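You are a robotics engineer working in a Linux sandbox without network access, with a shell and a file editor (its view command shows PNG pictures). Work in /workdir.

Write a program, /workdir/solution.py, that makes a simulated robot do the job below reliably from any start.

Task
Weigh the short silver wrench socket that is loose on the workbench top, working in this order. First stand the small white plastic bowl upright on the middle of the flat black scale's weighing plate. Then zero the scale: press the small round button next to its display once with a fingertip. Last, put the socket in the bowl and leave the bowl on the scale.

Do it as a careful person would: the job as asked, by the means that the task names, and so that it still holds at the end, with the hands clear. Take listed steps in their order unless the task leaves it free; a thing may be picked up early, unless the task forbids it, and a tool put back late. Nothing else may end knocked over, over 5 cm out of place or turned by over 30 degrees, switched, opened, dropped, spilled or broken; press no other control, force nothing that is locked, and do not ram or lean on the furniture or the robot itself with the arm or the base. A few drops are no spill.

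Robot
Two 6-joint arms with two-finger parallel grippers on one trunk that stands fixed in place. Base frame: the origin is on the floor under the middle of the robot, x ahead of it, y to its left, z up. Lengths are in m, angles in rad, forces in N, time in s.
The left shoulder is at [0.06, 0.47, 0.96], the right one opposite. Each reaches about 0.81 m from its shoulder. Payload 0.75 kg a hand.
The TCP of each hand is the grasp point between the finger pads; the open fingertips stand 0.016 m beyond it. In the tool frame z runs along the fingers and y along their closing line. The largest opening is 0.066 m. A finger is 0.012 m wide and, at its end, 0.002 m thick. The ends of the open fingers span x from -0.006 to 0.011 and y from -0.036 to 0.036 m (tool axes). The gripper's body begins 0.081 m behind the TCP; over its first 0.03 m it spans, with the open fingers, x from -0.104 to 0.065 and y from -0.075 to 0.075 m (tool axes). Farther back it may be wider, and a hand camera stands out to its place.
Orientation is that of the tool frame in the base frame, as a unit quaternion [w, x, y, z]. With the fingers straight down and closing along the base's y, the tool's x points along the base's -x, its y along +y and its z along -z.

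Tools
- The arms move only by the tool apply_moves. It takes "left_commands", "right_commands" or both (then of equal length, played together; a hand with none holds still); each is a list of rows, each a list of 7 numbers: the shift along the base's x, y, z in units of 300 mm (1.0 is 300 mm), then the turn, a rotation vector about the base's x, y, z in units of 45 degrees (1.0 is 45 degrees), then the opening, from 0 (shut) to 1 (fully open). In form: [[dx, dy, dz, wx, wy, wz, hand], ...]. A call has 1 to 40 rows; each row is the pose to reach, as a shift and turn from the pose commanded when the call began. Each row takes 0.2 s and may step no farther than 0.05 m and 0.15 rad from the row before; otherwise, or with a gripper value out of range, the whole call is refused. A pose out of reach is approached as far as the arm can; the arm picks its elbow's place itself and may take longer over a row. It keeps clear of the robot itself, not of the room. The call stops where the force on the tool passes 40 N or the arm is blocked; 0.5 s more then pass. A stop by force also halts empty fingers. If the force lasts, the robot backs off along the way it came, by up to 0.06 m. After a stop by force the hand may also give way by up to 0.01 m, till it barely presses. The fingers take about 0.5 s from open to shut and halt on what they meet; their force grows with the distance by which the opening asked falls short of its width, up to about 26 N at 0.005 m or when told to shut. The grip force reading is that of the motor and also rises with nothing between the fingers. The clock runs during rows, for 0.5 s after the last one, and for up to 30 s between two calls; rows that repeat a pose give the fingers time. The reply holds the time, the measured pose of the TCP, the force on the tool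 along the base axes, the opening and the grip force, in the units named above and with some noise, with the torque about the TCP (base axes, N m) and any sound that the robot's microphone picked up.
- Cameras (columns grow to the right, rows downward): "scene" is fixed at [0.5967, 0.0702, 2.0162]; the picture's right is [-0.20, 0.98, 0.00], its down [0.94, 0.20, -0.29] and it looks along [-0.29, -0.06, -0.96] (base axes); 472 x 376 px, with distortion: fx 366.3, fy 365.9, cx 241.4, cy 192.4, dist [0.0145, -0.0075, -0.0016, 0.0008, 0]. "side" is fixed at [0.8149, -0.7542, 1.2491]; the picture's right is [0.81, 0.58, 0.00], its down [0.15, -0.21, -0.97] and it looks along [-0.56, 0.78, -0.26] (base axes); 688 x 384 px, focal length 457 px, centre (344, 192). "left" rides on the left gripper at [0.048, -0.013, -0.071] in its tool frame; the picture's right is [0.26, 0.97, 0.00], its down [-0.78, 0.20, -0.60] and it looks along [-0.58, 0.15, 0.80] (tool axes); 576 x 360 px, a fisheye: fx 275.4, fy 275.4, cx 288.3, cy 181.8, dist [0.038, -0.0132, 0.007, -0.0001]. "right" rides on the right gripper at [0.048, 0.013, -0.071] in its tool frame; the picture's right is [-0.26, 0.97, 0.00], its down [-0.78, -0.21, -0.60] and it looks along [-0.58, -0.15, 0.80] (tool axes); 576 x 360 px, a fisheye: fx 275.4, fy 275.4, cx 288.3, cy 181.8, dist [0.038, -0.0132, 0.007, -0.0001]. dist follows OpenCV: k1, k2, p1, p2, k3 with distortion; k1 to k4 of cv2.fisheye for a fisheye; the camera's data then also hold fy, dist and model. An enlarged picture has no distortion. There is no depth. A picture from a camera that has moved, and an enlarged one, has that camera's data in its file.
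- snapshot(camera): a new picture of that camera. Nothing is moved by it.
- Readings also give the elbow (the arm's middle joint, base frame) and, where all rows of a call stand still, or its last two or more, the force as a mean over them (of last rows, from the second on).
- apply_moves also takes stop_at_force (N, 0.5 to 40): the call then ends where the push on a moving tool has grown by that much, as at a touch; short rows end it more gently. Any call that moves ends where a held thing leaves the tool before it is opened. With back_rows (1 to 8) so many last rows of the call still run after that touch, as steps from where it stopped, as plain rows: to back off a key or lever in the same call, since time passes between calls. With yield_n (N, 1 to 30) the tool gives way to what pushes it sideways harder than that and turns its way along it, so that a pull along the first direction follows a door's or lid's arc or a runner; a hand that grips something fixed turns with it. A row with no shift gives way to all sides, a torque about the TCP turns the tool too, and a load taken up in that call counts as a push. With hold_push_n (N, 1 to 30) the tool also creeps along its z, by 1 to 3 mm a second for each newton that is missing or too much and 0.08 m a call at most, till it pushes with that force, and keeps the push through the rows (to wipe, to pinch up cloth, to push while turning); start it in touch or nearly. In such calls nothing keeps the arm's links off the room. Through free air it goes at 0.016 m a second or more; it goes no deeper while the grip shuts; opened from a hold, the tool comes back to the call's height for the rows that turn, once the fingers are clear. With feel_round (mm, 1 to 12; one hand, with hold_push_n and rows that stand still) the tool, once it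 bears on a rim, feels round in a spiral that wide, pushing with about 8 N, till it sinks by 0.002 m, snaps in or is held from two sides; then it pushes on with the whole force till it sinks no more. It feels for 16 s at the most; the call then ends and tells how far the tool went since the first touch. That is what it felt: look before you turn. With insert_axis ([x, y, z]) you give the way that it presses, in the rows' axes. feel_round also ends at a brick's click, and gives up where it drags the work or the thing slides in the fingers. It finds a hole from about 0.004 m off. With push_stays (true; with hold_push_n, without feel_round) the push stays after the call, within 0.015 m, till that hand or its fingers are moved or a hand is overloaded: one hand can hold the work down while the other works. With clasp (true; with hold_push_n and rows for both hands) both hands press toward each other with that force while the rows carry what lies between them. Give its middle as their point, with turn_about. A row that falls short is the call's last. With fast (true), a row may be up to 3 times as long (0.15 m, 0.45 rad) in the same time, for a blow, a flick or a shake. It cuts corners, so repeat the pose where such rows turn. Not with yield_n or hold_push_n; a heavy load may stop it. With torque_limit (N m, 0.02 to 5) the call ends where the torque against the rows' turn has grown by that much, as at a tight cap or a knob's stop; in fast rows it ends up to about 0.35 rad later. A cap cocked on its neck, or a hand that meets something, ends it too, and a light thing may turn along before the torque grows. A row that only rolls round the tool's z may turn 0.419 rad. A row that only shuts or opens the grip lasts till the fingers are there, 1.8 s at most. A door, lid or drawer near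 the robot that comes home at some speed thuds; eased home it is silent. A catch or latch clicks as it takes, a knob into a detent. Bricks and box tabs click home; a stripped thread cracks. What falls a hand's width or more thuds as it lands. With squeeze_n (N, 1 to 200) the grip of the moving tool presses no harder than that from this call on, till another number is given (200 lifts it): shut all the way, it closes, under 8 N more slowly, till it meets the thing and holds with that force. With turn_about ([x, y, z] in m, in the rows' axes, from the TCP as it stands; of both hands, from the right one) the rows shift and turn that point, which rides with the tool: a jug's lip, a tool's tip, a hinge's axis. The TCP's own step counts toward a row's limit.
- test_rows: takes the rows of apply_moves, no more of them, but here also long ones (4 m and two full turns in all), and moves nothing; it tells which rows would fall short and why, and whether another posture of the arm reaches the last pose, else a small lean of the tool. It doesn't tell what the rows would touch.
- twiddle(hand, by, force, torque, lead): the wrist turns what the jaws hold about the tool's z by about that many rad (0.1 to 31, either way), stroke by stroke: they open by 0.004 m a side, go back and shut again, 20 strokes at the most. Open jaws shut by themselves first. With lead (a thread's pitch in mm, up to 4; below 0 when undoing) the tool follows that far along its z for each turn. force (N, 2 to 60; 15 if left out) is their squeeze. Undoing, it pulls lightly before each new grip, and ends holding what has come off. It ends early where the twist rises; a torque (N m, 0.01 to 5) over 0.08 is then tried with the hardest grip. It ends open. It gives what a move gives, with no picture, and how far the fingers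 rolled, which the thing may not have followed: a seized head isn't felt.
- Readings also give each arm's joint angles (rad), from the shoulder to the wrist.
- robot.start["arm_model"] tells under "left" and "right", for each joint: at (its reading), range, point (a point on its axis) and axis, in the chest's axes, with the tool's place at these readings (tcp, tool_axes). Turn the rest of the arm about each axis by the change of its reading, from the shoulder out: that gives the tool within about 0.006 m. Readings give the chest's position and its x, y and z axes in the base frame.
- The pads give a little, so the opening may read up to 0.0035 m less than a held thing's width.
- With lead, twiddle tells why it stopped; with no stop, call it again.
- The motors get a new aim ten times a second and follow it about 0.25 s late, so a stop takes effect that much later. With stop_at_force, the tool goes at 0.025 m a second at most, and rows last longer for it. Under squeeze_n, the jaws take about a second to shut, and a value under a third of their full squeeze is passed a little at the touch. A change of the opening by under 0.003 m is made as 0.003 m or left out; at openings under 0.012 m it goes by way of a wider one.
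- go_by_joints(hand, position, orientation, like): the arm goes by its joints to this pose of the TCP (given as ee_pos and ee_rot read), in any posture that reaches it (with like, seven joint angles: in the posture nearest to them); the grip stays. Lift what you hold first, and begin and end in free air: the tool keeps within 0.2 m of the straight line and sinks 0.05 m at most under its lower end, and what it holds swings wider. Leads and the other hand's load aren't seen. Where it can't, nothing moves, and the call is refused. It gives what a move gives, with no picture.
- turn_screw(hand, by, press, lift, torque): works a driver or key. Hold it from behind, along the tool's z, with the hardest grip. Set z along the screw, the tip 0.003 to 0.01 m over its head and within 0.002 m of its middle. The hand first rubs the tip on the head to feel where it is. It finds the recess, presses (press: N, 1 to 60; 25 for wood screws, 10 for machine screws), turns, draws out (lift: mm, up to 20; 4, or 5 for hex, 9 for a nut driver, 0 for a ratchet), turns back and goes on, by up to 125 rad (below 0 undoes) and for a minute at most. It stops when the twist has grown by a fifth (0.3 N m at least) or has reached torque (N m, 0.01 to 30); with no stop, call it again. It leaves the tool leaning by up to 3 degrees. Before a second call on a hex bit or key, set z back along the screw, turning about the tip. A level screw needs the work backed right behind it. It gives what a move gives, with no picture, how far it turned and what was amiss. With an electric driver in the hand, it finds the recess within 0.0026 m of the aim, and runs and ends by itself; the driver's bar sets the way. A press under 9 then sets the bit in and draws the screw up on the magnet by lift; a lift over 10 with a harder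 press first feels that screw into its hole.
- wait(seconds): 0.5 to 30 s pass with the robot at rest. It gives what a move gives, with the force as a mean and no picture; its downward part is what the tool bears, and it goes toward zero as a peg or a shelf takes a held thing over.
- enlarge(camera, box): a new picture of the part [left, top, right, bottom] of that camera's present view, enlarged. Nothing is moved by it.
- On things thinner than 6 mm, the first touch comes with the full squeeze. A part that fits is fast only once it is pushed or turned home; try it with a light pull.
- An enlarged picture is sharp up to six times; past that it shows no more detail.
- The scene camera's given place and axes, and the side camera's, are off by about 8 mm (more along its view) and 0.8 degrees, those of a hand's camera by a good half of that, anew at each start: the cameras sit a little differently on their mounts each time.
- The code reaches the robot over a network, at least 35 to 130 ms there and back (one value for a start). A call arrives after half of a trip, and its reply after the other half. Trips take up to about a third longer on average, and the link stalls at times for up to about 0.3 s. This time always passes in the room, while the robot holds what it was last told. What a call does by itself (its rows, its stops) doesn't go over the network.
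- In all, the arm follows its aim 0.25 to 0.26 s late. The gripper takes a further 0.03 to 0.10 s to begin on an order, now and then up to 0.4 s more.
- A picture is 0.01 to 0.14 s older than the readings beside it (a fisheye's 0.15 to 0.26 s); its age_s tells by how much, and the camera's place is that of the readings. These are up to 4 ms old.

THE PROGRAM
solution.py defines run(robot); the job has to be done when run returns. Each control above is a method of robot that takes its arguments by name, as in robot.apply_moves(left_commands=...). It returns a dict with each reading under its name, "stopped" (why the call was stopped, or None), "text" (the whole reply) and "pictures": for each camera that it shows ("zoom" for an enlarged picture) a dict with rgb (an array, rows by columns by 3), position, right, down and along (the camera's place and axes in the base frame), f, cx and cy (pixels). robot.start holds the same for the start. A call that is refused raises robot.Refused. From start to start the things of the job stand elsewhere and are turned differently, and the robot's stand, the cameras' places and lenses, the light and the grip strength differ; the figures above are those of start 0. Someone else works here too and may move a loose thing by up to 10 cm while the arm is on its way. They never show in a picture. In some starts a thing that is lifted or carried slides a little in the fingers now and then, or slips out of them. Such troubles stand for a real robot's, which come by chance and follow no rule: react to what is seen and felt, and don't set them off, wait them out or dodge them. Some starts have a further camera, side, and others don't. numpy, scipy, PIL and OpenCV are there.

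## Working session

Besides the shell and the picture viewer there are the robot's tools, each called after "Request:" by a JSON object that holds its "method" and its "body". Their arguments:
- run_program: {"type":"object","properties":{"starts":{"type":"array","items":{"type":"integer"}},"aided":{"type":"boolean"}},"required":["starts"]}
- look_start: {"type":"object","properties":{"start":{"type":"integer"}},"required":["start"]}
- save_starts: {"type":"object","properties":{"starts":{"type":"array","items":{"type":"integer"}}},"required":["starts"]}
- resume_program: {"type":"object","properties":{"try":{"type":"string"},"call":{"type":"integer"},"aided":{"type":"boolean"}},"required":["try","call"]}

Start 0 reads:
clock: 0.0
left_ee_pos: [0.3004, 0.47, 1.1586]
left_ee_rot: [-0.003, 0.001, 1.0, -0.001]
left_contact_force: [0.6, -0.6, -0.6]
left_moment: [0.01, 0.02, 0.02]
left_width: 0.0659
left_grasp_force: 0.1
left_joint angles: [-0.002, -0.335, 0.0, 1.583, 0.002, 1.901, -0.005]
left_elbow: [0.017, 0.4701, 1.2632]
right_ee_pos: [0.2824, -0.2142, 1.1634]
right_ee_rot: [-0.003, 0.0, 1.0, -0.003]
right_contact_force: [0.3, -0.3, -0.5]
right_moment: [0.04, 0.01, 0.01]
right_width: 0.0659
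right_grasp_force: 0.1
right_joint angles: [0.855, 0.0, 0.0, 1.22, 0.0, 1.93, 0.853]
right_elbow: [0.0992, -0.4252, 1.26]
chest position: [-0.0001, 0.0, 0.9601]
chest axes: [[1.0, -0.0002, 0.0], [0.0002, 1.0, 0.0], [0.0, 0.0, 1.0]]
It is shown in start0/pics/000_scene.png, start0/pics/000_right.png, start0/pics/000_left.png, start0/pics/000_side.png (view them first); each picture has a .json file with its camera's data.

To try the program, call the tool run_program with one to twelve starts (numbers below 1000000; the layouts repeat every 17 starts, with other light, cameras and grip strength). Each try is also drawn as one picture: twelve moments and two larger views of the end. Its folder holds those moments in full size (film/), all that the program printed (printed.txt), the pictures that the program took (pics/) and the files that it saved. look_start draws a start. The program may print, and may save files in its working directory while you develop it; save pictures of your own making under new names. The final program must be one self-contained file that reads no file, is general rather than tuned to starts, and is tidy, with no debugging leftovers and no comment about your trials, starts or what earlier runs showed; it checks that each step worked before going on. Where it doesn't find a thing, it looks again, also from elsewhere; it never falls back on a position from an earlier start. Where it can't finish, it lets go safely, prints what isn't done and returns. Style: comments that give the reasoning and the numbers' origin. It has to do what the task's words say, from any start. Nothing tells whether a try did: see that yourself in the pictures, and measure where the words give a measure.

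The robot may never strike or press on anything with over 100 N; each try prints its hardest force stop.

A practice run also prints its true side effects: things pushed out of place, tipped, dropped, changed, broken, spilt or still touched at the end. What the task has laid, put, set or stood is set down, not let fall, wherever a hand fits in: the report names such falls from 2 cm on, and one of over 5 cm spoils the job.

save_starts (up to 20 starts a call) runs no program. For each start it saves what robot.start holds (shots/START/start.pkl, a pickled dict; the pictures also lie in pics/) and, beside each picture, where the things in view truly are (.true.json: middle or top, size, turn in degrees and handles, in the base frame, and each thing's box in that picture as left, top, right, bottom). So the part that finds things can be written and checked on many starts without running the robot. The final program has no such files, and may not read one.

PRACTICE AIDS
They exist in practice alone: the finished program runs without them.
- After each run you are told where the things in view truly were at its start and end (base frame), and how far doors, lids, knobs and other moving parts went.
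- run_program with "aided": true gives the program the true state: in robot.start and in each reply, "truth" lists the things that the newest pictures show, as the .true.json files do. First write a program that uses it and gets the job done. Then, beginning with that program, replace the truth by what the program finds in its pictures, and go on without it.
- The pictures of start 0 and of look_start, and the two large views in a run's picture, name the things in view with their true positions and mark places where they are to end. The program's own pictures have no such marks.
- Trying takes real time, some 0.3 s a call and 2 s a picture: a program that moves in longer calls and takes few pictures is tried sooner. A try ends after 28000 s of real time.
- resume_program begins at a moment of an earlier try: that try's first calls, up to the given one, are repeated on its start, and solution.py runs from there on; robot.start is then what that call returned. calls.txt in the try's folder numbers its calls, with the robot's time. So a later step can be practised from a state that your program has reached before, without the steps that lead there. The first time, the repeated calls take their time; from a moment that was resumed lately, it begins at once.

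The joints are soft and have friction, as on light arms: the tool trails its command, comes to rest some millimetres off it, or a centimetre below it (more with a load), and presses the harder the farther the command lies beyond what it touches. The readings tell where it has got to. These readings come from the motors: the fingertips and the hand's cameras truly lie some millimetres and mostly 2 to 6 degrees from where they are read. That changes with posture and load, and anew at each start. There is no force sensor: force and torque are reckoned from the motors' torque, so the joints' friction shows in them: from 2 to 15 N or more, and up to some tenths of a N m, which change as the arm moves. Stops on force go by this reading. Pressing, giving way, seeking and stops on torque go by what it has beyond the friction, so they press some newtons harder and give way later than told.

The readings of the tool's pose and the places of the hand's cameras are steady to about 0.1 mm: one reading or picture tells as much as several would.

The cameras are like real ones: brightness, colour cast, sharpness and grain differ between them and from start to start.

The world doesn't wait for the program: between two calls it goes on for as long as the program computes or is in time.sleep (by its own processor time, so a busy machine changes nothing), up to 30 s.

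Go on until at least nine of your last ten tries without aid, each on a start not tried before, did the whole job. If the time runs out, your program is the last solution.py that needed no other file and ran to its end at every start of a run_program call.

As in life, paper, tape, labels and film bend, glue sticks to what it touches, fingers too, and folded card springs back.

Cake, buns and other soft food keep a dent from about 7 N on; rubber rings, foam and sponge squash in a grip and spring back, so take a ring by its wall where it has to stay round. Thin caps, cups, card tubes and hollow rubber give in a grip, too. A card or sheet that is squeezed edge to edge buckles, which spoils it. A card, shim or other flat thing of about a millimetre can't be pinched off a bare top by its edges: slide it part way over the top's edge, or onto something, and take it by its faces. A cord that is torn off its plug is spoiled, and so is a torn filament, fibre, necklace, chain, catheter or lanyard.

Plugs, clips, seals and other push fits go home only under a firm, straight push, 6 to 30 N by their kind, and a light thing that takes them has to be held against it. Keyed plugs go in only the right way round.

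```bash
cd /workdir; ls -laR . | head -60; cat start0/pics/*.json; nproc; python3 -c "import numpy, scipy, cv2, PIL; print(numpy.__version__, scipy.__version__, cv2.__version__, PIL.__version__)"; pip list 2>/dev/null
```

```text
.:
total 16
drwxr-xr-x  4 agent agent 4096 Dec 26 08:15 .
drwxr-xr-x 22 root  root  4096 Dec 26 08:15 ..
drwxr-xr-x  2 agent agent 4096 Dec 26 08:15 pics
drwxr-xr-x  3 agent agent 4096 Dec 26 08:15 start0

./pics:
total 8
drwxr-xr-x 2 agent agent 4096 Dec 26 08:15 .
drwxr-xr-x 4 agent agent 4096 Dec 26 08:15 ..

./start0:
total 12
drwxr-xr-x 3 agent agent 4096 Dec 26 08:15 .
drwxr-xr-x 4 agent agent 4096 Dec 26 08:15 ..
drwxr-xr-x 2 agent agent 4096 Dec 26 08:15 pics

./start0/pics:
total 1352
drwxr-xr-x 2 agent agent   4096 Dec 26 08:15 .
drwxr-xr-x 3 agent agent   4096 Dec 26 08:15 ..
-rw-r--r-- 1 agent agent    271 Jan  1  1970 000_left.json
-rw-r--r-- 1 agent agent 312561 Jan  1  1970 000_left.png
-rw-r--r-- 1 agent agent    274 Jan  1  1970 000_right.json
-rw-r--r-- 1 agent agent 303961 Jan  1  1970 000_right.png
-rw-r--r-- 1 agent agent    277 Jan  1  1970 000_scene.json
-rw-r--r-- 1 agent agent 270402 Jan  1  1970 000_scene.png
-rw-r--r-- 1 agent agent    196 Jan  1  1970 000_side.json
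-rw-r--r-- 1 agent agent 459229 Jan  1  1970 000_side.png
{"position": [0.2531, 0.4572, 1.2296], "right": [-0.2535, 0.9673, 0.0003], "down": [0.7805, 0.2043, 0.5908], "along": [0.5715, 0.15, -0.8068], "f": 275.4, "cx": 288.3, "cy": 181.8, "fy": 275.4, "dist": [0.038, -0.0132, 0.007, -0.0001], "model": "fisheye", "age_s": 0.225}{"position": [0.2354, -0.2004, 1.2343], "right": [0.255, 0.9669, -0.0084], "down": [0.7798, -0.2005, 0.5931], "along": [0.5718, -0.1578, -0.805], "f": 275.4, "cx": 288.3, "cy": 181.8, "fy": 275.4, "dist": [0.038, -0.0132, 0.007, -0.0001], "model": "fisheye", "age_s": 0.224}{"position": [0.5967, 0.0702, 2.0162], "right": [-0.2049, 0.9788, 0.0], "down": [0.9353, 0.1958, -0.2946], "along": [-0.2884, -0.0604, -0.9556], "f": 366.3, "cx": 241.4, "cy": 192.4, "fy": 365.9, "dist": [0.0145, -0.0075, -0.0016, 0.0008, 0], "model": "radial", "age_s": 0.074}{"position": [0.8149, -0.7542, 1.2491], "right": [0.8116, 0.5843, 0.0], "down": [0.1525, -0.2118, -0.9653], "along": [-0.564, 0.7834, -0.261], "f": 456.7, "cx": 344.0, "cy": 192.0, "age_s": 0.057}2
2.3.5 1.16.1 4.12.0 12.3.0
```

View /workdir/start0/pics/000_scene.png

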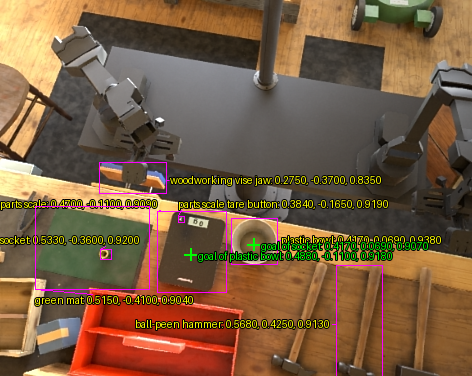

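View /workdir/start0/pics/000_right.png

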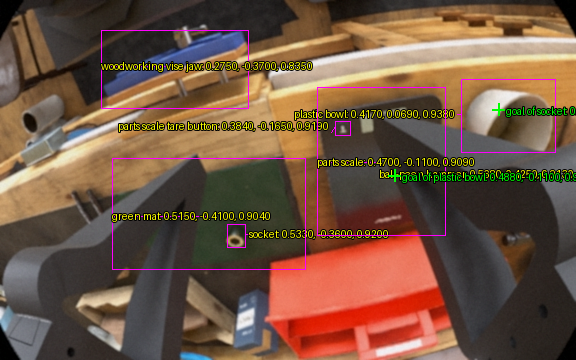

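View /workdir/start0/pics/000_left.png

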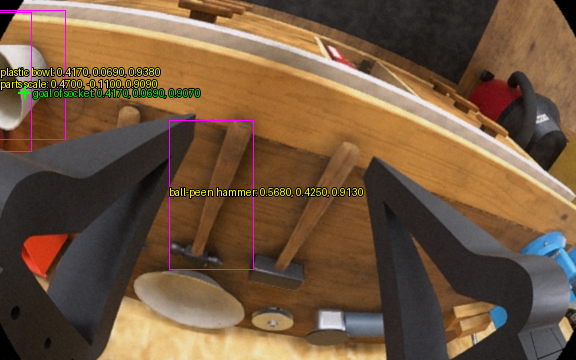

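View /workdir/start0/pics/000_side.png

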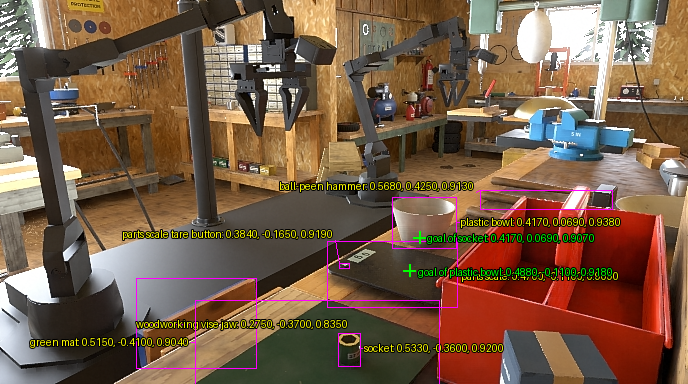

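Request:
{"method": "save_starts", "body": {"starts": [0,1,2,3,4,5,6,7,8,9,10,11,12,13,14,15,16,17,18,19]}}

```text
shots/0: start.pkl, pics/000_scene.true.json, pics/000_right.true.json, pics/000_left.true.json, pics/000_side.true.json
shots/1: start.pkl, pics/000_scene.true.json, pics/000_right.true.json, pics/000_left.true.json, pics/000_side.true.json
shots/2: start.pkl, pics/000_scene.true.json, pics/000_right.true.json, pics/000_left.true.json, pics/000_side.true.json
shots/3: start.pkl, pics/000_scene.true.json, pics/000_right.true.json, pics/000_left.true.json, pics/000_side.true.json
shots/4: start.pkl, pics/000_scene.true.json, pics/000_right.true.json, pics/000_left.true.json, pics/000_side.true.json
shots/5: start.pkl, pics/000_scene.true.json, pics/000_right.true.json, pics/000_left.true.json, pics/000_side.true.json
shots/6: start.pkl, pics/000_scene.true.json, pics/000_right.true.json, pics/000_left.true.json, pics/000_side.true.json
shots/7: start.pkl, pics/000_scene.true.json, pics/000_right.true.json, pics/000_left.true.json, pics/000_side.true.json
shots/8: start.pkl, pics/000_scene.true.json, pics/000_right.true.json, pics/000_left.true.json, pics/000_side.true.json
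shots/9: start.pkl, pics/000_scene.true.json, pics/000_right.true.json, pics/000_left.true.json, pics/000_side.true.json
shots/10: start.pkl, pics/000_scene.true.json, pics/000_right.true.json, pics/000_left.true.json, pics/000_side.true.json
shots/11: start.pkl, pics/000_scene.true.json, pics/000_right.true.json, pics/000_left.true.json, pics/000_side.true.json
shots/12: start.pkl, pics/000_scene.true.json, pics/000_right.true.json, pics/000_left.true.json, pics/000_side.true.json
shots/13: start.pkl, pics/000_scene.true.json, pics/000_right.true.json, pics/000_left.true.json, pics/000_side.true.json
shots/14: start.pkl, pics/000_scene.true.json, pics/000_right.true.json, pics/000_left.true.json, pics/000_side.true.json
shots/15: start.pkl, pics/000_scene.true.json, pics/000_right.true.json, pics/000_left.true.json, pics/000_side.true.json
shots/16: start.pkl, pics/000_scene.true.json, pics/000_right.true.json, pics/000_left.true.json, pics/000_side.true.json
shots/17: start.pkl, pics/000_scene.true.json, pics/000_right.true.json, pics/000_left.true.json, pics/000_side.true.json
shots/18: start.pkl, pics/000_scene.true.json, pics/000_right.true.json, pics/000_left.true.json, pics/000_side.true.json
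shots/19: start.pkl, pics/000_scene.true.json, pics/000_right.true.json, pics/000_left.true.json, pics/000_side.true.json
```

```bash
cd /workdir; ls shots/0 shots/0/pics; cat shots/0/pics/000_scene.true.json; echo; python3 -c "
import pickle
d=pickle.load(open('shots/0/start.pkl','rb'))
for k,v in d.items():
    if k=='pictures':
        for c,p in v.items(): print(c,{a:(b.shape if a=='rgb' else b) for a,b in p.items()})
    else: print(k,':',v)
"
```

```text
shots/0:
pics
start.pkl

shots/0/pics:
000_left.json
000_left.png
000_left.true.json
000_right.json
000_right.png
000_right.true.json
000_scene.json
000_scene.png
000_scene.true.json
000_side.json
000_side.png
000_side.true.json
{"time_s": 0.0, "things": [{"name": "plastic bowl", "centre": [0.417, 0.069, 0.938], "size": [0.132, 0.126, 0.076], "yaw": -72.0, "tilt": 0, "foot_top_z": [0.9, 0.976], "box": [231, 218, 277, 264]}, {"name": "parts scale pan", "top": [0.488, -0.11, 0.918], "size": [0.146, 0.14], "yaw": -90.0}, {"name": "parts scale tare button", "centre": [0.384, -0.165, 0.919], "handles": [[0.384, -0.165, 0.921]], "moves": "slides", "axis": [0.0, 0.0, -1.0], "now": -0.0, "shut_open": [0.0, 0.002], "box": [178, 216, 184, 222]}, {"name": "socket", "centre": [0.533, -0.36, 0.92], "size": [0.026, 0.026, 0.028], "yaw": 90.0, "tilt": 0, "foot_top_z": [0.906, 0.934], "box": [100, 249, 111, 259]}, {"name": "parts scale", "centre": [0.47, -0.11, 0.909], "size": [0.17, 0.22, 0.018], "yaw": -90.0, "tilt": 0, "foot_top_z": [0.9, 0.918], "box": [157, 211, 226, 292]}, {"name": "woodworking vise jaw", "centre": [0.275, -0.37, 0.835], "moves": "slides", "axis": [1.0, 0.0, 0.0], "now": 0.0, "shut_open": [-0.12, 0.044], "box": [99, 162, 166, 193]}, {"name": "green mat", "centre": [0.515, -0.41, 0.904], "size": [0.3, 0.2,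 0.003], "yaw": -90.0, "tilt": 0, "foot_top_z": [0.903, 0.906], "box": [35, 206, 149, 289]}, {"name": "ball-peen hammer", "centre": [0.568, 0.425, 0.913], "size": [0.314, 0.106, 0.027], "yaw": -6.0, "tilt": 1, "foot_top_z": [0.898, 0.927], "box": [336, 265, 382, 382]}]}
stopped : None
text : clock: 0.0
left_ee_pos: [0.3004, 0.47, 1.1586]
left_ee_rot: [-0.003, 0.001, 1.0, -0.001]
left_contact_force: [0.6, -0.6, -0.6]
left_moment: [0.01, 0.02, 0.02]
left_width: 0.0659
left_grasp_force: 0.1
left_joint angles: [-0.002, -0.335, 0.0, 1.583, 0.002, 1.901, -0.005]
left_elbow: [0.017, 0.4701, 1.2632]
right_ee_pos: [0.2824, -0.2142, 1.1634]
right_ee_rot: [-0.003, 0.0, 1.0, -0.003]
right_contact_force: [0.3, -0.3, -0.5]
right_moment: [0.04, 0.01, 0.01]
right_width: 0.0659
right_grasp_force: 0.1
right_joint angles: [0.855, 0.0, 0.0, 1.22, 0.0, 1.93, 0.853]
right_elbow: [0.0992, -0.4252, 1.26]
chest position: [-0.0001, 0.0, 0.9601]
chest axes: [[1.0, -0.0002, 0.0], [0.0002, 1.0, 0.0], [0.0, 0.0, 1.0]]
clock : 0.0
left_ee_pos : [0.3004, 0.47, 1.1586]
left_ee_rot : [-0.003, 0.001, 1.0, -0.001]
left_contact_force : [0.6, -0.6, -0.6]
left_moment : [0.01, 0.02, 0.02]
left_width : 0.0659
left_grasp_force : 0.1
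left_joint angles : [-0.002, -0.335, 0.0, 1.583, 0.002, 1.901, -0.005]
left_elbow : [0.017, 0.4701, 1.2632]
right_ee_pos : [0.2824, -0.2142, 1.1634]
right_ee_rot : [-0.003, 0.0, 1.0, -0.003]
right_contact_force : [0.3, -0.3, -0.5]
right_moment : [0.04, 0.01, 0.01]
right_width : 0.0659
right_grasp_force : 0.1
right_joint angles : [0.855, 0.0, 0.0, 1.22, 0.0, 1.93, 0.853]
right_elbow : [0.0992, -0.4252, 1.26]
chest position : [-0.0001, 0.0, 0.9601]
chest axes : [[1.0, -0.0002, 0.0], [0.0002, 1.0, 0.0], [0.0, 0.0, 1.0]]
scene {'position': array([0.5967, 0.0702, 2.0162]), 'right': array([-0.2049,  0.9788,  0.    ]), 'down': array([ 0.9353,  0.1958, -0.2946]), 'along': array([-0.2884, -0.0604, -0.9556]), 'f': 366.3, 'cx': 241.4, 'cy': 192.4, 'fy': 365.9, 'dist': array([ 0.0145, -0.0075, -0.0016,  0.0008,  0.    ]), 'model': 'radial', 'age_s': 0.074, 'rgb': (376, 472, 3)}
right {'position': array([ 0.2354, -0.2004,  1.2343]), 'right': array([ 0.255 ,  0.9669, -0.0084]), 'down': array([ 0.7798, -0.2005,  0.5931]), 'along': array([ 0.5718, -0.1578, -0.805 ]), 'f': 275.4, 'cx': 288.3, 'cy': 181.8, 'fy': 275.4, 'dist': array([ 0.038 , -0.0132,  0.007 , -0.0001]), 'model': 'fisheye', 'age_s': 0.224, 'rgb': (360, 576, 3)}
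left {'position': array([0.2531, 0.4572, 1.2296]), 'right': array([-2.535e-01,  9.673e-01,  3.000e-04]), 'down': array([0.7805, 0.2043, 0.5908]), 'along': array([ 0.5715,  0.15  , -0.8068]), 'f': 275.4, 'cx': 288.3, 'cy': 181.8, 'fy': 275.4, 'dist': array([ 0.038 , -0.0132,  0.007 , -0.0001]), 'model': 'fisheye', 'age_s': 0.225, 'rgb': (360, 576, 3)}
side {'position': array([ 0.8149, -0.7542,  1.2491]), 'right': array([0.8116, 0.5843, 0.    ]), 'down': array([ 0.1525, -0.2118, -0.9653]), 'along': array([-0.564 ,  0.7834, -0.261 ]), 'f': 456.7, 'cx': 344.0, 'cy': 192.0, 'age_s': 0.057, 'rgb': (384, 688, 3)}
arm_model : {'left': {'at': [-0.00192, -0.33598, 0.0, 1.58319, 0.00122, 1.90136, -0.00471], 'range': [[-3.05433, 3.05433], [-1.81514, 1.22173], [0.0, 0.0], [0.03491, 3.10669], [-3.05433, 3.05433], [-1.8326, 2.19911], [-3.05433, 3.05433]], 'point': [[0.06, 0.47, -0.0481], [0.06, 0.47, 0.0], [0.06, 0.47, 0.0], [0.0173, 0.4699, 0.3029], [0.2069, 0.4703, 0.3664], [0.3018, 0.4705, 0.3982], [0.301, 0.4703, 0.2935]], 'axis': [[0.0, 0.0, -1.0], [-0.002, 1.0, 0.0], [0.0, 0.0, 0.0], [-0.002, 1.0, 0.0], [-0.9481, -0.0019, -0.3179], [-0.0016, 1.0, -0.0012], [0.007, 0.0012, 1.0]], 'slides': [False, False, False, False, False, False, False], 'tcp': [0.3004, 0.4702, 0.1985], 'tool_axes': [[-1.0, 0.0023, 0.0062], [0.0023, 1.0, -0.0013], [-0.0062, -0.0012, -1.0]]}, 'right': {'at': [0.85486, -0.0007, 0.0, 1.22086, 0.0007, 1.93086, 0.85347], 'range': [[-3.05433, 3.05433], [-1.81514, 1.22173], [0.0, 0.0], [0.03491, 3.10669], [-3.05433, 3.05433], [-1.8326, 2.19911], [-3.05433, 3.05433]], 'point': [[0.06, -0.47, -0.048], [0.06, -0.47, 0.0], [0.06, -0.47, 0.0], [0.0989, -0.4252, 0.3], [0.2222, -0.2835, 0.3688], [0.2839, -0.2127, 0.4031], [0.2832, -0.2134, 0.2984]], 'axis': [[0.0, 0.0, 1.0],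 [-0.7545, 0.6563, 0.0], [0.0, 0.0, 0.0], [-0.7545, 0.6563, 0.0], [0.6164, 0.7085, 0.3436], [-0.7546, 0.6562, 0.0006], [-0.0066, -0.0066, -1.0]], 'slides': [False, False, False, False, False, False, False], 'tcp': [0.2826, -0.214, 0.2034], 'tool_axes': [[-1.0, -0.0008, 0.0058], [-0.0009, 1.0, -0.0066], [-0.0058, -0.0066, -1.0]]}}
```

```bash
cd /workdir; python3 -c "
import pickle, json, numpy as np, cv2
ims=[]
for s in range(20):
    d=pickle.load(open(f'shots/{s}/start.pkl','rb'))
    p=d['pictures']
    print(s, {c:p[c]['rgb'].shape for c in p}, d['left_ee_pos'], d['right_ee_pos'], d['chest position'], p['scene']['position'])
    t=json.load(open(f'shots/{s}/pics/000_scene.true.json'))
    print('   ', t if s<0 else '')
"
```

```text
0 {'scene': (376, 472, 3), 'right': (360, 576, 3), 'left': (360, 576, 3), 'side': (384, 688, 3)} [0.3004, 0.47, 1.1586] [0.2824, -0.2142, 1.1634] [-0.0001, 0.0, 0.9601] [0.5967 0.0702 2.0162]
    
1 {'scene': (376, 472, 3), 'right': (360, 576, 3), 'left': (360, 576, 3), 'side': (384, 688, 3)} [0.2744, 0.096, 1.162] [0.2629, -0.1225, 1.1623] [-0.0001, -0.0001, 0.9599] [ 0.3107 -0.2678  1.9045]
    
2 {'scene': (376, 472, 3), 'right': (360, 576, 3), 'left': (360, 576, 3), 'side': (384, 688, 3)} [0.3006, 0.4705, 1.1603] [0.2565, -0.1362, 1.1623] [-0.0001, 0.0, 0.9601] [0.5883 0.1739 1.9941]
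    
3 {'scene': (376, 472, 3), 'right': (360, 576, 3), 'left': (360, 576, 3), 'side': (384, 688, 3)} [0.3005, 0.4698, 1.1604] [0.3041, -0.1825, 1.1626] [-0.0002, 0.0001, 0.9599] [ 0.5206 -0.2623  1.9972]
    
4 {'scene': (376, 472, 3), 'right': (360, 576, 3), 'left': (360, 576, 3), 'side': (384, 688, 3)} [0.3049, 0.1814, 1.1628] [0.3005, -0.4706, 1.1582] [0.0, 0.0001, 0.9598] [ 0.5937 -0.0691  1.9507]
    
5 {'scene': (376, 472, 3), 'right': (360, 576, 3), 'left': (360, 576, 3), 'side': (384, 688, 3)} [0.2716, 0.1028, 1.1619] [0.2637, -0.1213, 1.1621] [0.0001, -0.0002, 0.9598] [ 0.243  -0.2243  1.9253]
    
6 {'scene': (376, 472, 3), 'right': (360, 576, 3), 'left': (360, 576, 3), 'side': (384, 688, 3)} [0.2804, 0.2164, 1.1634] [0.3007, -0.4703, 1.1582] [-0.0002, -0.0002, 0.96] [ 0.3416 -0.2847  1.9469]
    
7 {'scene': (376, 472, 3), 'right': (360, 576, 3), 'left': (360, 576, 3), 'side': (384, 688, 3)} [0.3008, 0.4703, 1.1591] [0.2928, -0.1997, 1.163] [0.0001, -0.0, 0.9601] [0.7193 0.1138 2.0261]
    
8 {'scene': (376, 472, 3), 'right': (360, 576, 3), 'left': (360, 576, 3), 'side': (384, 688, 3)} [0.278, 0.0855, 1.1611] [0.3056, -0.1796, 1.163] [0.0001, 0.0002, 0.9601] [0.5648 0.1073 1.9001]
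    
9 {'scene': (376, 472, 3), 'right': (360, 576, 3), 'left': (360, 576, 3), 'side': (384, 688, 3)} [0.3057, 0.1795, 1.1624] [0.3007, -0.4698, 1.1582] [0.0001, -0.0002, 0.9603] [ 0.3921 -0.1389  1.9838]
    
10 {'scene': (376, 472, 3), 'right': (360, 576, 3), 'left': (360, 576, 3), 'side': (384, 688, 3)} [0.2998, 0.1902, 1.1637] [0.3004, -0.4704, 1.158] [0.0002, 0.0002, 0.9598] [ 0.6432 -0.1749  1.9173]
    
11 {'scene': (376, 472, 3), 'right': (360, 576, 3), 'left': (360, 576, 3), 'side': (384, 688, 3)} [0.2691, 0.6402, 1.1542] [0.2568, -0.1345, 1.162] [0.0, -0.0, 0.96] [0.4942 0.4377 2.0151]
    
12 {'scene': (376, 472, 3), 'right': (360, 576, 3), 'left': (360, 576, 3), 'side': (384, 688, 3)} [0.3004, 0.4697, 1.1594] [0.2997, -0.1893, 1.1629] [0.0001, -0.0001, 0.96] [ 0.3825 -0.0528  2.0926]
    
13 {'scene': (376, 472, 3), 'right': (360, 576, 3), 'left': (360, 576, 3), 'side': (384, 688, 3)} [0.2528, 0.6576, 1.1539] [0.2613, -0.1261, 1.1624] [0.0, 0.0001, 0.96] [0.6005 0.3289 2.0202]
    
14 {'scene': (376, 472, 3), 'right': (360, 576, 3), 'left': (360, 576, 3), 'side': (384, 688, 3)} [0.2848, 0.2108, 1.1628] [0.3006, -0.4697, 1.1586] [0.0, -0.0001, 0.9601] [ 0.3434 -0.2914  1.9511]
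    
15 {'scene': (376, 472, 3), 'right': (360, 576, 3), 'left': (360, 576, 3), 'side': (384, 688, 3)} [0.2772, 0.221, 1.1638] [0.3003, -0.4698, 1.1584] [0.0001, 0.0001, 0.9599] [ 0.5091 -0.3085  1.939 ]
    
16 {'scene': (376, 472, 3), 'right': (360, 576, 3), 'left': (360, 576, 3), 'side': (384, 688, 3)} [0.2619, 0.6486, 1.1546] [0.3068, -0.1776, 1.1629] [0.0, -0.0, 0.96] [0.746  0.3174 2.0367]
    
17 {'scene': (376, 472, 3), 'right': (360, 576, 3), 'left': (360, 576, 3), 'side': (384, 688, 3)} [0.3005, 0.4701, 1.1588] [0.2706, -0.229, 1.1637] [-0.0, -0.0, 0.9601] [0.4246 0.0044 2.0456]
    
18 {'scene': (376, 472, 3), 'right': (360, 576, 3), 'left': (360, 576, 3), 'side': (384, 688, 3)} [0.3001, 0.4695, 1.1603] [0.2992, -0.1899, 1.1631] [-0.0, -0.0, 0.96] [0.6583 0.2043 1.9709]
    
19 {'scene': (376, 472, 3), 'right': (360, 576, 3), 'left': (360, 576, 3), 'side': (384, 688, 3)} [0.2744, 0.0952, 1.1621] [0.2562, -0.1358, 1.1623] [-0.0001, -0.0, 0.9601] [0.5449 0.1812 1.8679]
    
```

```bash
cd /workdir; cat > summ.py <<'E'
import pickle, json, numpy as np, cv2, sys, glob
def truth(s):
    T={}
    for f in glob.glob(f'shots/{s}/pics/*.true.json'):
        for t in json.load(open(f))['things']: T[t['name']]=t
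    return T
if __name__=='__main__':
  for s in map(int,sys.argv[1:]):
    T=truth(s)
    print(s)
    for n,t in T.items():
        print('    ',n,{k:v for k,v in t.items() if k in('centre','top','size','yaw','tilt','foot_top_z')})
E
python3 summ.py $(seq 0 19)
python3 -c "
import pickle, numpy as np, cv2
for g in range(2):
  ims=[]
  for s in range(g*9,g*9+9):
    d=pickle.load(open(f'shots/{s}/start.pkl','rb'))
    im=d['pictures']['scene']['rgb'][:,:,::-1].copy()
    cv2.putText(im,str(s),(5,25),0,0.9,(0,255,255),2)
    ims.append(im)
  cv2.imwrite(f'm_scene{g}.png',np.vstack([np.hstack(ims[i*3:i*3+3]) for i in range(3)]))
"
```

```text
0
     plastic bowl {'centre': [0.417, 0.069, 0.938], 'size': [0.132, 0.126, 0.076], 'yaw': -72.0, 'tilt': 0, 'foot_top_z': [0.9, 0.976]}
     parts scale pan {'top': [0.488, -0.11, 0.918], 'size': [0.146, 0.14], 'yaw': -90.0}
     parts scale tare button {'centre': [0.384, -0.165, 0.919]}
     socket {'centre': [0.533, -0.36, 0.92], 'size': [0.026, 0.026, 0.028], 'yaw': 90.0, 'tilt': 0, 'foot_top_z': [0.906, 0.934]}
     parts scale {'centre': [0.47, -0.11, 0.909], 'size': [0.17, 0.22, 0.018], 'yaw': -90.0, 'tilt': 0, 'foot_top_z': [0.9, 0.918]}
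     woodworking vise jaw {'centre': [0.275, -0.37, 0.835]}
     green mat {'centre': [0.515, -0.41, 0.904], 'size': [0.3, 0.2, 0.003], 'yaw': -90.0, 'tilt': 0, 'foot_top_z': [0.903, 0.906]}
     ball-peen hammer {'centre': [0.568, 0.425, 0.913], 'size': [0.314, 0.106, 0.027], 'yaw': -6.0, 'tilt': 1, 'foot_top_z': [0.898, 0.927]}
1
     plastic bowl {'centre': [0.431, 0.132, 0.938], 'size': [0.132, 0.126, 0.076], 'yaw': 100.0, 'tilt': 0, 'foot_top_z': [0.9, 0.976]}
     parts scale pan {'top': [0.488, -0.06, 0.918], 'size': [0.146, 0.14], 'yaw': -90.0}
     parts scale tare button {'centre': [0.384, -0.115, 0.919]}
     socket {'centre': [0.532, -0.309, 0.92], 'size': [0.026, 0.026, 0.028], 'yaw': 131.0, 'tilt': 0, 'foot_top_z': [0.906, 0.934]}
     parts scale {'centre': [0.47, -0.06, 0.909], 'size': [0.17, 0.22, 0.018], 'yaw': -90.0, 'tilt': 0, 'foot_top_z': [0.9, 0.918]}
     woodworking vise jaw {'centre': [0.275, -0.32, 0.835]}
     green mat {'centre': [0.515, -0.36, 0.904], 'size': [0.3, 0.2, 0.003], 'yaw': -90.0, 'tilt': 0, 'foot_top_z': [0.903, 0.906]}
2
     plastic bowl {'centre': [0.464, 0.12, 0.938], 'size': [0.132, 0.126, 0.076], 'yaw': -99.0, 'tilt': 0, 'foot_top_z': [0.9, 0.976]}
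     parts scale pan {'top': [0.488, -0.06, 0.918], 'size': [0.146, 0.14], 'yaw': -90.0}
     parts scale tare button {'centre': [0.384, -0.115, 0.919]}
     socket {'centre': [0.551, -0.286, 0.92], 'size': [0.026, 0.026, 0.028], 'yaw': 62.0, 'tilt': 0, 'foot_top_z': [0.906, 0.934]}
     parts scale {'centre': [0.47, -0.06, 0.909], 'size': [0.17, 0.22, 0.018], 'yaw': -90.0, 'tilt': 0, 'foot_top_z': [0.9, 0.918]}
     woodworking vise jaw {'centre': [0.275, -0.32, 0.835]}
     green mat {'centre': [0.515, -0.36, 0.904], 'size': [0.3, 0.2, 0.003], 'yaw': -90.0, 'tilt': 0, 'foot_top_z': [0.903, 0.906]}
     ball-peen hammer {'centre': [0.568, 0.475, 0.913], 'size': [0.314, 0.106, 0.027], 'yaw': -6.0, 'tilt': 1, 'foot_top_z': [0.898, 0.927]}
3
     plastic bowl {'centre': [0.512, 0.129, 0.938], 'size': [0.132, 0.126, 0.076], 'yaw': -105.0, 'tilt': 0, 'foot_top_z': [0.9, 0.976]}
     parts scale pan {'top': [0.588, -0.06, 0.918], 'size': [0.146, 0.14], 'yaw': -90.0}
     parts scale tare button {'centre': [0.484, -0.115, 0.919]}
     socket {'centre': [0.661, -0.343, 0.92], 'size': [0.026, 0.026, 0.028], 'yaw': -164.0, 'tilt': 0, 'foot_top_z': [0.906, 0.934]}
     woodworking vise jaw {'centre': [0.375, -0.32, 0.835]}
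     parts scale {'centre': [0.57, -0.06, 0.909], 'size': [0.17, 0.22, 0.018], 'yaw': -90.0, 'tilt': 0, 'foot_top_z': [0.9, 0.918]}
     green mat {'centre': [0.615, -0.36, 0.904], 'size': [0.3, 0.2, 0.003], 'yaw': -90.0, 'tilt': 0, 'foot_top_z': [0.903, 0.906]}
     woodworking vise handle {'centre': [0.322, -0.324, 0.741]}
4
     plastic bowl {'centre': [0.461, 0.274, 0.938], 'size': [0.132, 0.126, 0.076], 'yaw': -172.0, 'tilt': 0, 'foot_top_z': [0.9, 0.976]}
     parts scale pan {'top': [0.488, 0.09, 0.918], 'size': [0.146, 0.14], 'yaw': -90.0}
     parts scale tare button {'centre': [0.384, 0.035, 0.919]}
     socket {'centre': [0.568, -0.161, 0.92], 'size': [0.026, 0.026, 0.028], 'yaw': 19.0, 'tilt': 0, 'foot_top_z': [0.906, 0.934]}
     combination pliers {'centre': [0.475, -0.443, 0.908], 'size': [0.18, 0.038, 0.01], 'yaw': -8.0, 'tilt': 0, 'foot_top_z': [0.903, 0.913]}
     pliers jaw {'centre': [0.473, -0.423, 0.908]}
     parts scale {'centre': [0.47, 0.09, 0.909], 'size': [0.17, 0.22, 0.018], 'yaw': -90.0, 'tilt': 0, 'foot_top_z': [0.9, 0.918]}
     green mat {'centre': [0.515, -0.21, 0.904], 'size': [0.3, 0.2, 0.003], 'yaw': -90.0, 'tilt': 0, 'foot_top_z': [0.903, 0.906]}
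     sandpaper sheet {'centre': [0.612, -0.627, 0.903]}
     wooden lath {'centre': [0.63, -0.61, 0.913], 'size': [0.3, 0.03, 0.02], 'yaw': -78.0, 'tilt': 0, 'foot_top_z': [0.903, 0.923]}
     woodworking vise jaw {'centre': [0.275, -0.17, 0.835]}
5
     plastic bowl {'centre': [0.477, 0.134, 0.938], 'size': [0.132, 0.126, 0.076], 'yaw': 83.0, 'tilt': 0, 'foot_top_z': [0.9, 0.976]}
     parts scale pan {'top': [0.538, -0.06, 0.918], 'size': [0.146, 0.14], 'yaw': -90.0}
     parts scale tare button {'centre': [0.434, -0.115, 0.919]}
     socket {'centre': [0.613, -0.349, 0.92], 'size': [0.026, 0.026, 0.028], 'yaw': -170.0, 'tilt': 0, 'foot_top_z': [0.906, 0.934]}
     parts scale {'centre': [0.52, -0.06, 0.909], 'size': [0.17, 0.22, 0.018], 'yaw': -90.0, 'tilt': 0, 'foot_top_z': [0.9, 0.918]}
     woodworking vise jaw {'centre': [0.325, -0.32, 0.835]}
6
     plastic bowl {'centre': [0.434, 0.258, 0.938], 'size': [0.132, 0.126, 0.076], 'yaw': 94.0, 'tilt': 0, 'foot_top_z': [0.9, 0.976]}
     parts scale pan {'top': [0.488, 0.09, 0.918], 'size': [0.146, 0.14], 'yaw': -90.0}
     parts scale tare button {'centre': [0.384, 0.035, 0.919]}
     socket {'centre': [0.474, -0.132, 0.92], 'size': [0.026, 0.026, 0.028], 'yaw': 71.0, 'tilt': 0, 'foot_top_z': [0.906, 0.934]}
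     combination pliers {'centre': [0.475, -0.443, 0.908], 'size': [0.18, 0.038, 0.01], 'yaw': -8.0, 'tilt': 0, 'foot_top_z': [0.903, 0.913]}
     pliers jaw {'centre': [0.473, -0.423, 0.908]}
     parts scale {'centre': [0.47, 0.09, 0.909], 'size': [0.17, 0.22, 0.018], 'yaw': -90.0, 'tilt': 0, 'foot_top_z': [0.9, 0.918]}
     green mat {'centre': [0.515, -0.21, 0.904], 'size': [0.3, 0.2, 0.003], 'yaw': -90.0, 'tilt': 0, 'foot_top_z': [0.903, 0.906]}
     sandpaper sheet {'centre': [0.612, -0.627, 0.903]}
     wooden lath {'centre': [0.63, -0.61, 0.913], 'size': [0.3, 0.03, 0.02], 'yaw': -78.0, 'tilt': 0, 'foot_top_z': [0.903, 0.923]}
     woodworking vise jaw {'centre': [0.275, -0.17, 0.835]}
7
     plastic bowl {'centre': [0.54, 0.066, 0.938], 'size': [0.132, 0.126, 0.076], 'yaw': 167.0, 'tilt': 0, 'foot_top_z': [0.9, 0.976]}
     parts scale pan {'top': [0.538, -0.11, 0.918], 'size': [0.146, 0.14], 'yaw': -90.0}
     parts scale tare button {'centre': [0.434, -0.165, 0.919]}
     socket {'centre': [0.602, -0.416, 0.92], 'size': [0.026, 0.026, 0.028], 'yaw': -126.0, 'tilt': 0, 'foot_top_z': [0.906, 0.934]}
     parts scale {'centre': [0.52, -0.11, 0.909], 'size': [0.17, 0.22, 0.018], 'yaw': -90.0, 'tilt': 0, 'foot_top_z': [0.9, 0.918]}
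     woodworking vise jaw {'centre': [0.325, -0.37, 0.835]}
     green mat {'centre': [0.565, -0.41, 0.904], 'size': [0.3, 0.2, 0.003], 'yaw': -90.0, 'tilt': 0, 'foot_top_z': [0.903, 0.906]}
8
     plastic bowl {'centre': [0.453, 0.124, 0.938], 'size': [0.132, 0.126, 0.076], 'yaw': 26.0, 'tilt': 0, 'foot_top_z': [0.9, 0.976]}
     parts scale pan {'top': [0.538, -0.06, 0.918], 'size': [0.146, 0.14], 'yaw': -90.0}
     parts scale tare button {'centre': [0.434, -0.115, 0.919]}
     socket {'centre': [0.588, -0.306, 0.92], 'size': [0.026, 0.026, 0.028], 'yaw': 120.0, 'tilt': 0, 'foot_top_z': [0.906, 0.934]}
     parts scale {'centre': [0.52, -0.06, 0.909], 'size': [0.17, 0.22, 0.018], 'yaw': -90.0, 'tilt': 0, 'foot_top_z': [0.9, 0.918]}
     woodworking vise jaw {'centre': [0.325, -0.32, 0.835]}
     green mat {'centre': [0.565, -0.36, 0.904], 'size': [0.3, 0.2, 0.003], 'yaw': -90.0, 'tilt': 0, 'foot_top_z': [0.903, 0.906]}
     woodworking vise handle {'centre': [0.272, -0.324, 0.741]}
9
     plastic bowl {'centre': [0.442, 0.288, 0.938], 'size': [0.132, 0.126, 0.076], 'yaw': 174.0, 'tilt': 0, 'foot_top_z': [0.9, 0.976]}
     parts scale pan {'top': [0.488, 0.09, 0.918], 'size': [0.146, 0.14], 'yaw': -90.0}
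     parts scale tare button {'centre': [0.384, 0.035, 0.919]}
     socket {'centre': [0.552, -0.254, 0.92], 'size': [0.026, 0.026, 0.028], 'yaw': -53.0, 'tilt': 0, 'foot_top_z': [0.906, 0.934]}
     combination pliers {'centre': [0.475, -0.443, 0.908], 'size': [0.18, 0.038, 0.01], 'yaw': -8.0, 'tilt': 0, 'foot_top_z': [0.903, 0.913]}
     pliers jaw {'centre': [0.473, -0.423, 0.908]}
     parts scale {'centre': [0.47, 0.09, 0.909], 'size': [0.17, 0.22, 0.018], 'yaw': -90.0, 'tilt': 0, 'foot_top_z': [0.9, 0.918]}
     green mat {'centre': [0.515, -0.21, 0.904], 'size': [0.3, 0.2, 0.003], 'yaw': -90.0, 'tilt': 0, 'foot_top_z': [0.903, 0.906]}
     sandpaper sheet {'centre': [0.612, -0.627, 0.903]}
     wooden lath {'centre': [0.63, -0.61, 0.913], 'size': [0.3, 0.03, 0.02], 'yaw': -78.0, 'tilt': 0, 'foot_top_z': [0.903, 0.923]}
     woodworking vise jaw {'centre': [0.275, -0.17, 0.835]}
10
     plastic bowl {'centre': [0.427, 0.261, 0.938], 'size': [0.132, 0.126, 0.076], 'yaw': -90.0, 'tilt': 0, 'foot_top_z': [0.9, 0.976]}
     parts scale pan {'top': [0.488, 0.09, 0.918], 'size': [0.146, 0.14], 'yaw': -90.0}
     parts scale tare button {'centre': [0.384, 0.035, 0.919]}
     socket {'centre': [0.558, -0.171, 0.92], 'size': [0.026, 0.026, 0.028], 'yaw': -149.0, 'tilt': 0, 'foot_top_z': [0.906, 0.934]}
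     combination pliers {'centre': [0.475, -0.443, 0.908], 'size': [0.18, 0.038, 0.01], 'yaw': -8.0, 'tilt': 0, 'foot_top_z': [0.903, 0.913]}
     pliers jaw {'centre': [0.473, -0.423, 0.908]}
     parts scale {'centre': [0.47, 0.09, 0.909], 'size': [0.17, 0.22, 0.018], 'yaw': -90.0, 'tilt': 0, 'foot_top_z': [0.9, 0.918]}
     green mat {'centre': [0.515, -0.21, 0.904], 'size': [0.3, 0.2, 0.003], 'yaw': -90.0, 'tilt': 0, 'foot_top_z': [0.903, 0.906]}
     sandpaper sheet {'centre': [0.612, -0.627, 0.903]}
     wooden lath {'centre': [0.63, -0.61, 0.913], 'size': [0.3, 0.03, 0.02], 'yaw': -78.0, 'tilt': 0, 'foot_top_z': [0.903, 0.923]}
     woodworking vise jaw {'centre': [0.275, -0.17, 0.835]}
11
     plastic bowl {'centre': [0.558, 0.128, 0.938], 'size': [0.132, 0.126, 0.076], 'yaw': -112.0, 'tilt': 0, 'foot_top_z': [0.9, 0.976]}
     parts scale pan {'top': [0.538, -0.06, 0.918], 'size': [0.146, 0.14], 'yaw': -90.0}
     parts scale tare button {'centre': [0.434, -0.115, 0.919]}
     socket {'centre': [0.505, -0.253, 0.92], 'size': [0.026, 0.026, 0.028], 'yaw': -63.0, 'tilt': 0, 'foot_top_z': [0.906, 0.934]}
     parts scale {'centre': [0.52, -0.06, 0.909], 'size': [0.17, 0.22, 0.018], 'yaw': -90.0, 'tilt': 0, 'foot_top_z': [0.9, 0.918]}
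     woodworking vise jaw {'centre': [0.325, -0.32, 0.835]}
12
     plastic bowl {'centre': [0.565, 0.082, 0.938], 'size': [0.132, 0.126, 0.076], 'yaw': -174.0, 'tilt': 0, 'foot_top_z': [0.9, 0.976]}
     parts scale pan {'top': [0.538, -0.11, 0.918], 'size': [0.146, 0.14], 'yaw': -90.0}
     parts scale tare button {'centre': [0.434, -0.165, 0.919]}
     socket {'centre': [0.632, -0.428, 0.92], 'size': [0.026, 0.026, 0.028], 'yaw': -134.0, 'tilt': 0, 'foot_top_z': [0.906, 0.934]}
     parts scale {'centre': [0.52, -0.11, 0.909], 'size': [0.17, 0.22, 0.018], 'yaw': -90.0, 'tilt': 0, 'foot_top_z': [0.9, 0.918]}
     woodworking vise jaw {'centre': [0.325, -0.37, 0.835]}
     green mat {'centre': [0.565, -0.41, 0.904], 'size': [0.3, 0.2, 0.003], 'yaw': -90.0, 'tilt': 0, 'foot_top_z': [0.903, 0.906]}
13
     plastic bowl {'centre': [0.546, 0.167, 0.938], 'size': [0.132, 0.126, 0.076], 'yaw': -89.0, 'tilt': 0, 'foot_top_z': [0.9, 0.976]}
     parts scale pan {'top': [0.538, -0.01, 0.918], 'size': [0.146, 0.14], 'yaw': -90.0}
     parts scale tare button {'centre': [0.434, -0.065, 0.919]}
     socket {'centre': [0.532, -0.201, 0.92], 'size': [0.026, 0.026, 0.028], 'yaw': 145.0, 'tilt': 0, 'foot_top_z': [0.906, 0.934]}
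     woodworking vise jaw {'centre': [0.325, -0.27, 0.835]}
     parts scale {'centre': [0.52, -0.01, 0.909], 'size': [0.17, 0.22, 0.018], 'yaw': -90.0, 'tilt': 0, 'foot_top_z': [0.9, 0.918]}
     green mat {'centre': [0.565, -0.31, 0.904], 'size': [0.3, 0.2, 0.003], 'yaw': -90.0, 'tilt': 0, 'foot_top_z': [0.903, 0.906]}
     woodworking vise handle {'centre': [0.272, -0.274, 0.741]}
14
     plastic bowl {'centre': [0.485, 0.262, 0.938], 'size': [0.132, 0.126, 0.076], 'yaw': 177.0, 'tilt': 0, 'foot_top_z': [0.9, 0.976]}
     parts scale pan {'top': [0.488, 0.09, 0.918], 'size': [0.146, 0.14], 'yaw': -90.0}
     parts scale tare button {'centre': [0.384, 0.035, 0.919]}
     socket {'centre': [0.441, -0.161, 0.92], 'size': [0.026, 0.026, 0.028], 'yaw': -47.0, 'tilt': 0, 'foot_top_z': [0.906, 0.934]}
     combination pliers {'centre': [0.475, -0.443, 0.908], 'size': [0.18, 0.038, 0.01], 'yaw': -8.0, 'tilt': 0, 'foot_top_z': [0.903, 0.913]}
     pliers jaw {'centre': [0.473, -0.423, 0.908]}
     parts scale {'centre': [0.47, 0.09, 0.909], 'size': [0.17, 0.22, 0.018], 'yaw': -90.0, 'tilt': 0, 'foot_top_z': [0.9, 0.918]}
     green mat {'centre': [0.515, -0.21, 0.904], 'size': [0.3, 0.2, 0.003], 'yaw': -90.0, 'tilt': 0, 'foot_top_z': [0.903, 0.906]}
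     sandpaper sheet {'centre': [0.612, -0.627, 0.903]}
     wooden lath {'centre': [0.63, -0.61, 0.913], 'size': [0.3, 0.03, 0.02], 'yaw': -78.0, 'tilt': 0, 'foot_top_z': [0.903, 0.923]}
     woodworking vise jaw {'centre': [0.275, -0.17, 0.835]}
15
     plastic bowl {'centre': [0.396, 0.276, 0.938], 'size': [0.132, 0.126, 0.076], 'yaw': -20.0, 'tilt': 0, 'foot_top_z': [0.9, 0.976]}
     parts scale pan {'top': [0.488, 0.09, 0.918], 'size': [0.146, 0.14], 'yaw': -90.0}
     parts scale tare button {'centre': [0.384, 0.035, 0.919]}
     socket {'centre': [0.507, -0.205, 0.92], 'size': [0.026, 0.026, 0.028], 'yaw': -168.0, 'tilt': 0, 'foot_top_z': [0.906, 0.934]}
     combination pliers {'centre': [0.475, -0.443, 0.908], 'size': [0.18, 0.038, 0.01], 'yaw': -8.0, 'tilt': 0, 'foot_top_z': [0.903, 0.913]}
     pliers jaw {'centre': [0.473, -0.423, 0.908]}
     parts scale {'centre': [0.47, 0.09, 0.909], 'size': [0.17, 0.22, 0.018], 'yaw': -90.0, 'tilt': 0, 'foot_top_z': [0.9, 0.918]}
     green mat {'centre': [0.515, -0.21, 0.904], 'size': [0.3, 0.2, 0.003], 'yaw': -90.0, 'tilt': 0, 'foot_top_z': [0.903, 0.906]}
     sandpaper sheet {'centre': [0.612, -0.627, 0.903]}
     wooden lath {'centre': [0.63, -0.61, 0.913], 'size': [0.3, 0.03, 0.02], 'yaw': -78.0, 'tilt': 0, 'foot_top_z': [0.903, 0.923]}
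     woodworking vise jaw {'centre': [0.275, -0.17, 0.835]}
16
     plastic bowl {'centre': [0.54, 0.166, 0.938], 'size': [0.132, 0.126, 0.076], 'yaw': -84.0, 'tilt': 0, 'foot_top_z': [0.9, 0.976]}
     parts scale pan {'top': [0.588, -0.01, 0.918], 'size': [0.146, 0.14], 'yaw': -90.0}
     parts scale tare button {'centre': [0.484, -0.065, 0.919]}
     socket {'centre': [0.576, -0.328, 0.92], 'size': [0.026, 0.026, 0.028], 'yaw': -111.0, 'tilt': 0, 'foot_top_z': [0.906, 0.934]}
     woodworking vise jaw {'centre': [0.375, -0.27, 0.835]}
     parts scale {'centre': [0.57, -0.01, 0.909], 'size': [0.17, 0.22, 0.018], 'yaw': -90.0, 'tilt': 0, 'foot_top_z': [0.9, 0.918]}
     green mat {'centre': [0.615, -0.31, 0.904], 'size': [0.3, 0.2, 0.003], 'yaw': -90.0, 'tilt': 0, 'foot_top_z': [0.903, 0.906]}
     woodworking vise handle {'centre': [0.322, -0.274, 0.741]}
17
     plastic bowl {'centre': [0.417, 0.069, 0.938], 'size': [0.132, 0.126, 0.076], 'yaw': -72.0, 'tilt': 0, 'foot_top_z': [0.9, 0.976]}
     parts scale pan {'top': [0.488, -0.11, 0.918], 'size': [0.146, 0.14], 'yaw': -90.0}
     parts scale tare button {'centre': [0.384, -0.165, 0.919]}
     socket {'centre': [0.533, -0.36, 0.92], 'size': [0.026, 0.026, 0.028], 'yaw': 90.0, 'tilt': 0, 'foot_top_z': [0.906, 0.934]}
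     parts scale {'centre': [0.47, -0.11, 0.909], 'size': [0.17, 0.22, 0.018], 'yaw': -90.0, 'tilt': 0, 'foot_top_z': [0.9, 0.918]}
     woodworking vise jaw {'centre': [0.275, -0.37, 0.835]}
     green mat {'centre': [0.515, -0.41, 0.904], 'size': [0.3, 0.2, 0.003], 'yaw': -90.0, 'tilt': 0, 'foot_top_z': [0.903, 0.906]}
     ball-peen hammer {'centre': [0.568, 0.425, 0.913], 'size': [0.314, 0.106, 0.027], 'yaw': -6.0, 'tilt': 1, 'foot_top_z': [0.898, 0.927]}
     woodworking vise handle {'centre': [0.222, -0.374, 0.741]}
18
     plastic bowl {'centre': [0.431, 0.132, 0.938], 'size': [0.132, 0.126, 0.076], 'yaw': 100.0, 'tilt': 0, 'foot_top_z': [0.9, 0.976]}
     parts scale pan {'top': [0.488, -0.06, 0.918], 'size': [0.146, 0.14], 'yaw': -90.0}
     parts scale tare button {'centre': [0.384, -0.115, 0.919]}
     socket {'centre': [0.532, -0.309, 0.92], 'size': [0.026, 0.026, 0.028], 'yaw': 131.0, 'tilt': 0, 'foot_top_z': [0.906, 0.934]}
     parts scale {'centre': [0.47, -0.06, 0.909], 'size': [0.17, 0.22, 0.018], 'yaw': -90.0, 'tilt': 0, 'foot_top_z': [0.9, 0.918]}
     woodworking vise jaw {'centre': [0.275, -0.32, 0.835]}
     green mat {'centre': [0.515, -0.36, 0.904], 'size': [0.3, 0.2, 0.003], 'yaw': -90.0, 'tilt': 0, 'foot_top_z': [0.903, 0.906]}
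     ball-peen hammer {'centre': [0.568, 0.475, 0.913], 'size': [0.314, 0.106, 0.027], 'yaw': -6.0, 'tilt': 1, 'foot_top_z': [0.898, 0.927]}
     woodworking vise handle {'centre': [0.222, -0.324, 0.741]}
19
     plastic bowl {'centre': [0.464, 0.12, 0.938], 'size': [0.132, 0.126, 0.076], 'yaw': -99.0, 'tilt': 0, 'foot_top_z': [0.9, 0.976]}
     parts scale pan {'top': [0.488, -0.06, 0.918], 'size': [0.146, 0.14], 'yaw': -90.0}
     parts scale tare button {'centre': [0.384, -0.115, 0.919]}
     socket {'centre': [0.551, -0.286, 0.92], 'size': [0.026, 0.026, 0.028], 'yaw': 62.0, 'tilt': 0, 'foot_top_z': [0.906, 0.934]}
     parts scale {'centre': [0.47, -0.06, 0.909], 'size': [0.17, 0.22, 0.018], 'yaw': -90.0, 'tilt': 0, 'foot_top_z': [0.9, 0.918]}
     woodworking vise jaw {'centre': [0.275, -0.32, 0.835]}
     green mat {'centre': [0.515, -0.36, 0.904], 'size': [0.3, 0.2, 0.003], 'yaw': -90.0, 'tilt': 0, 'foot_top_z': [0.903, 0.906]}
```

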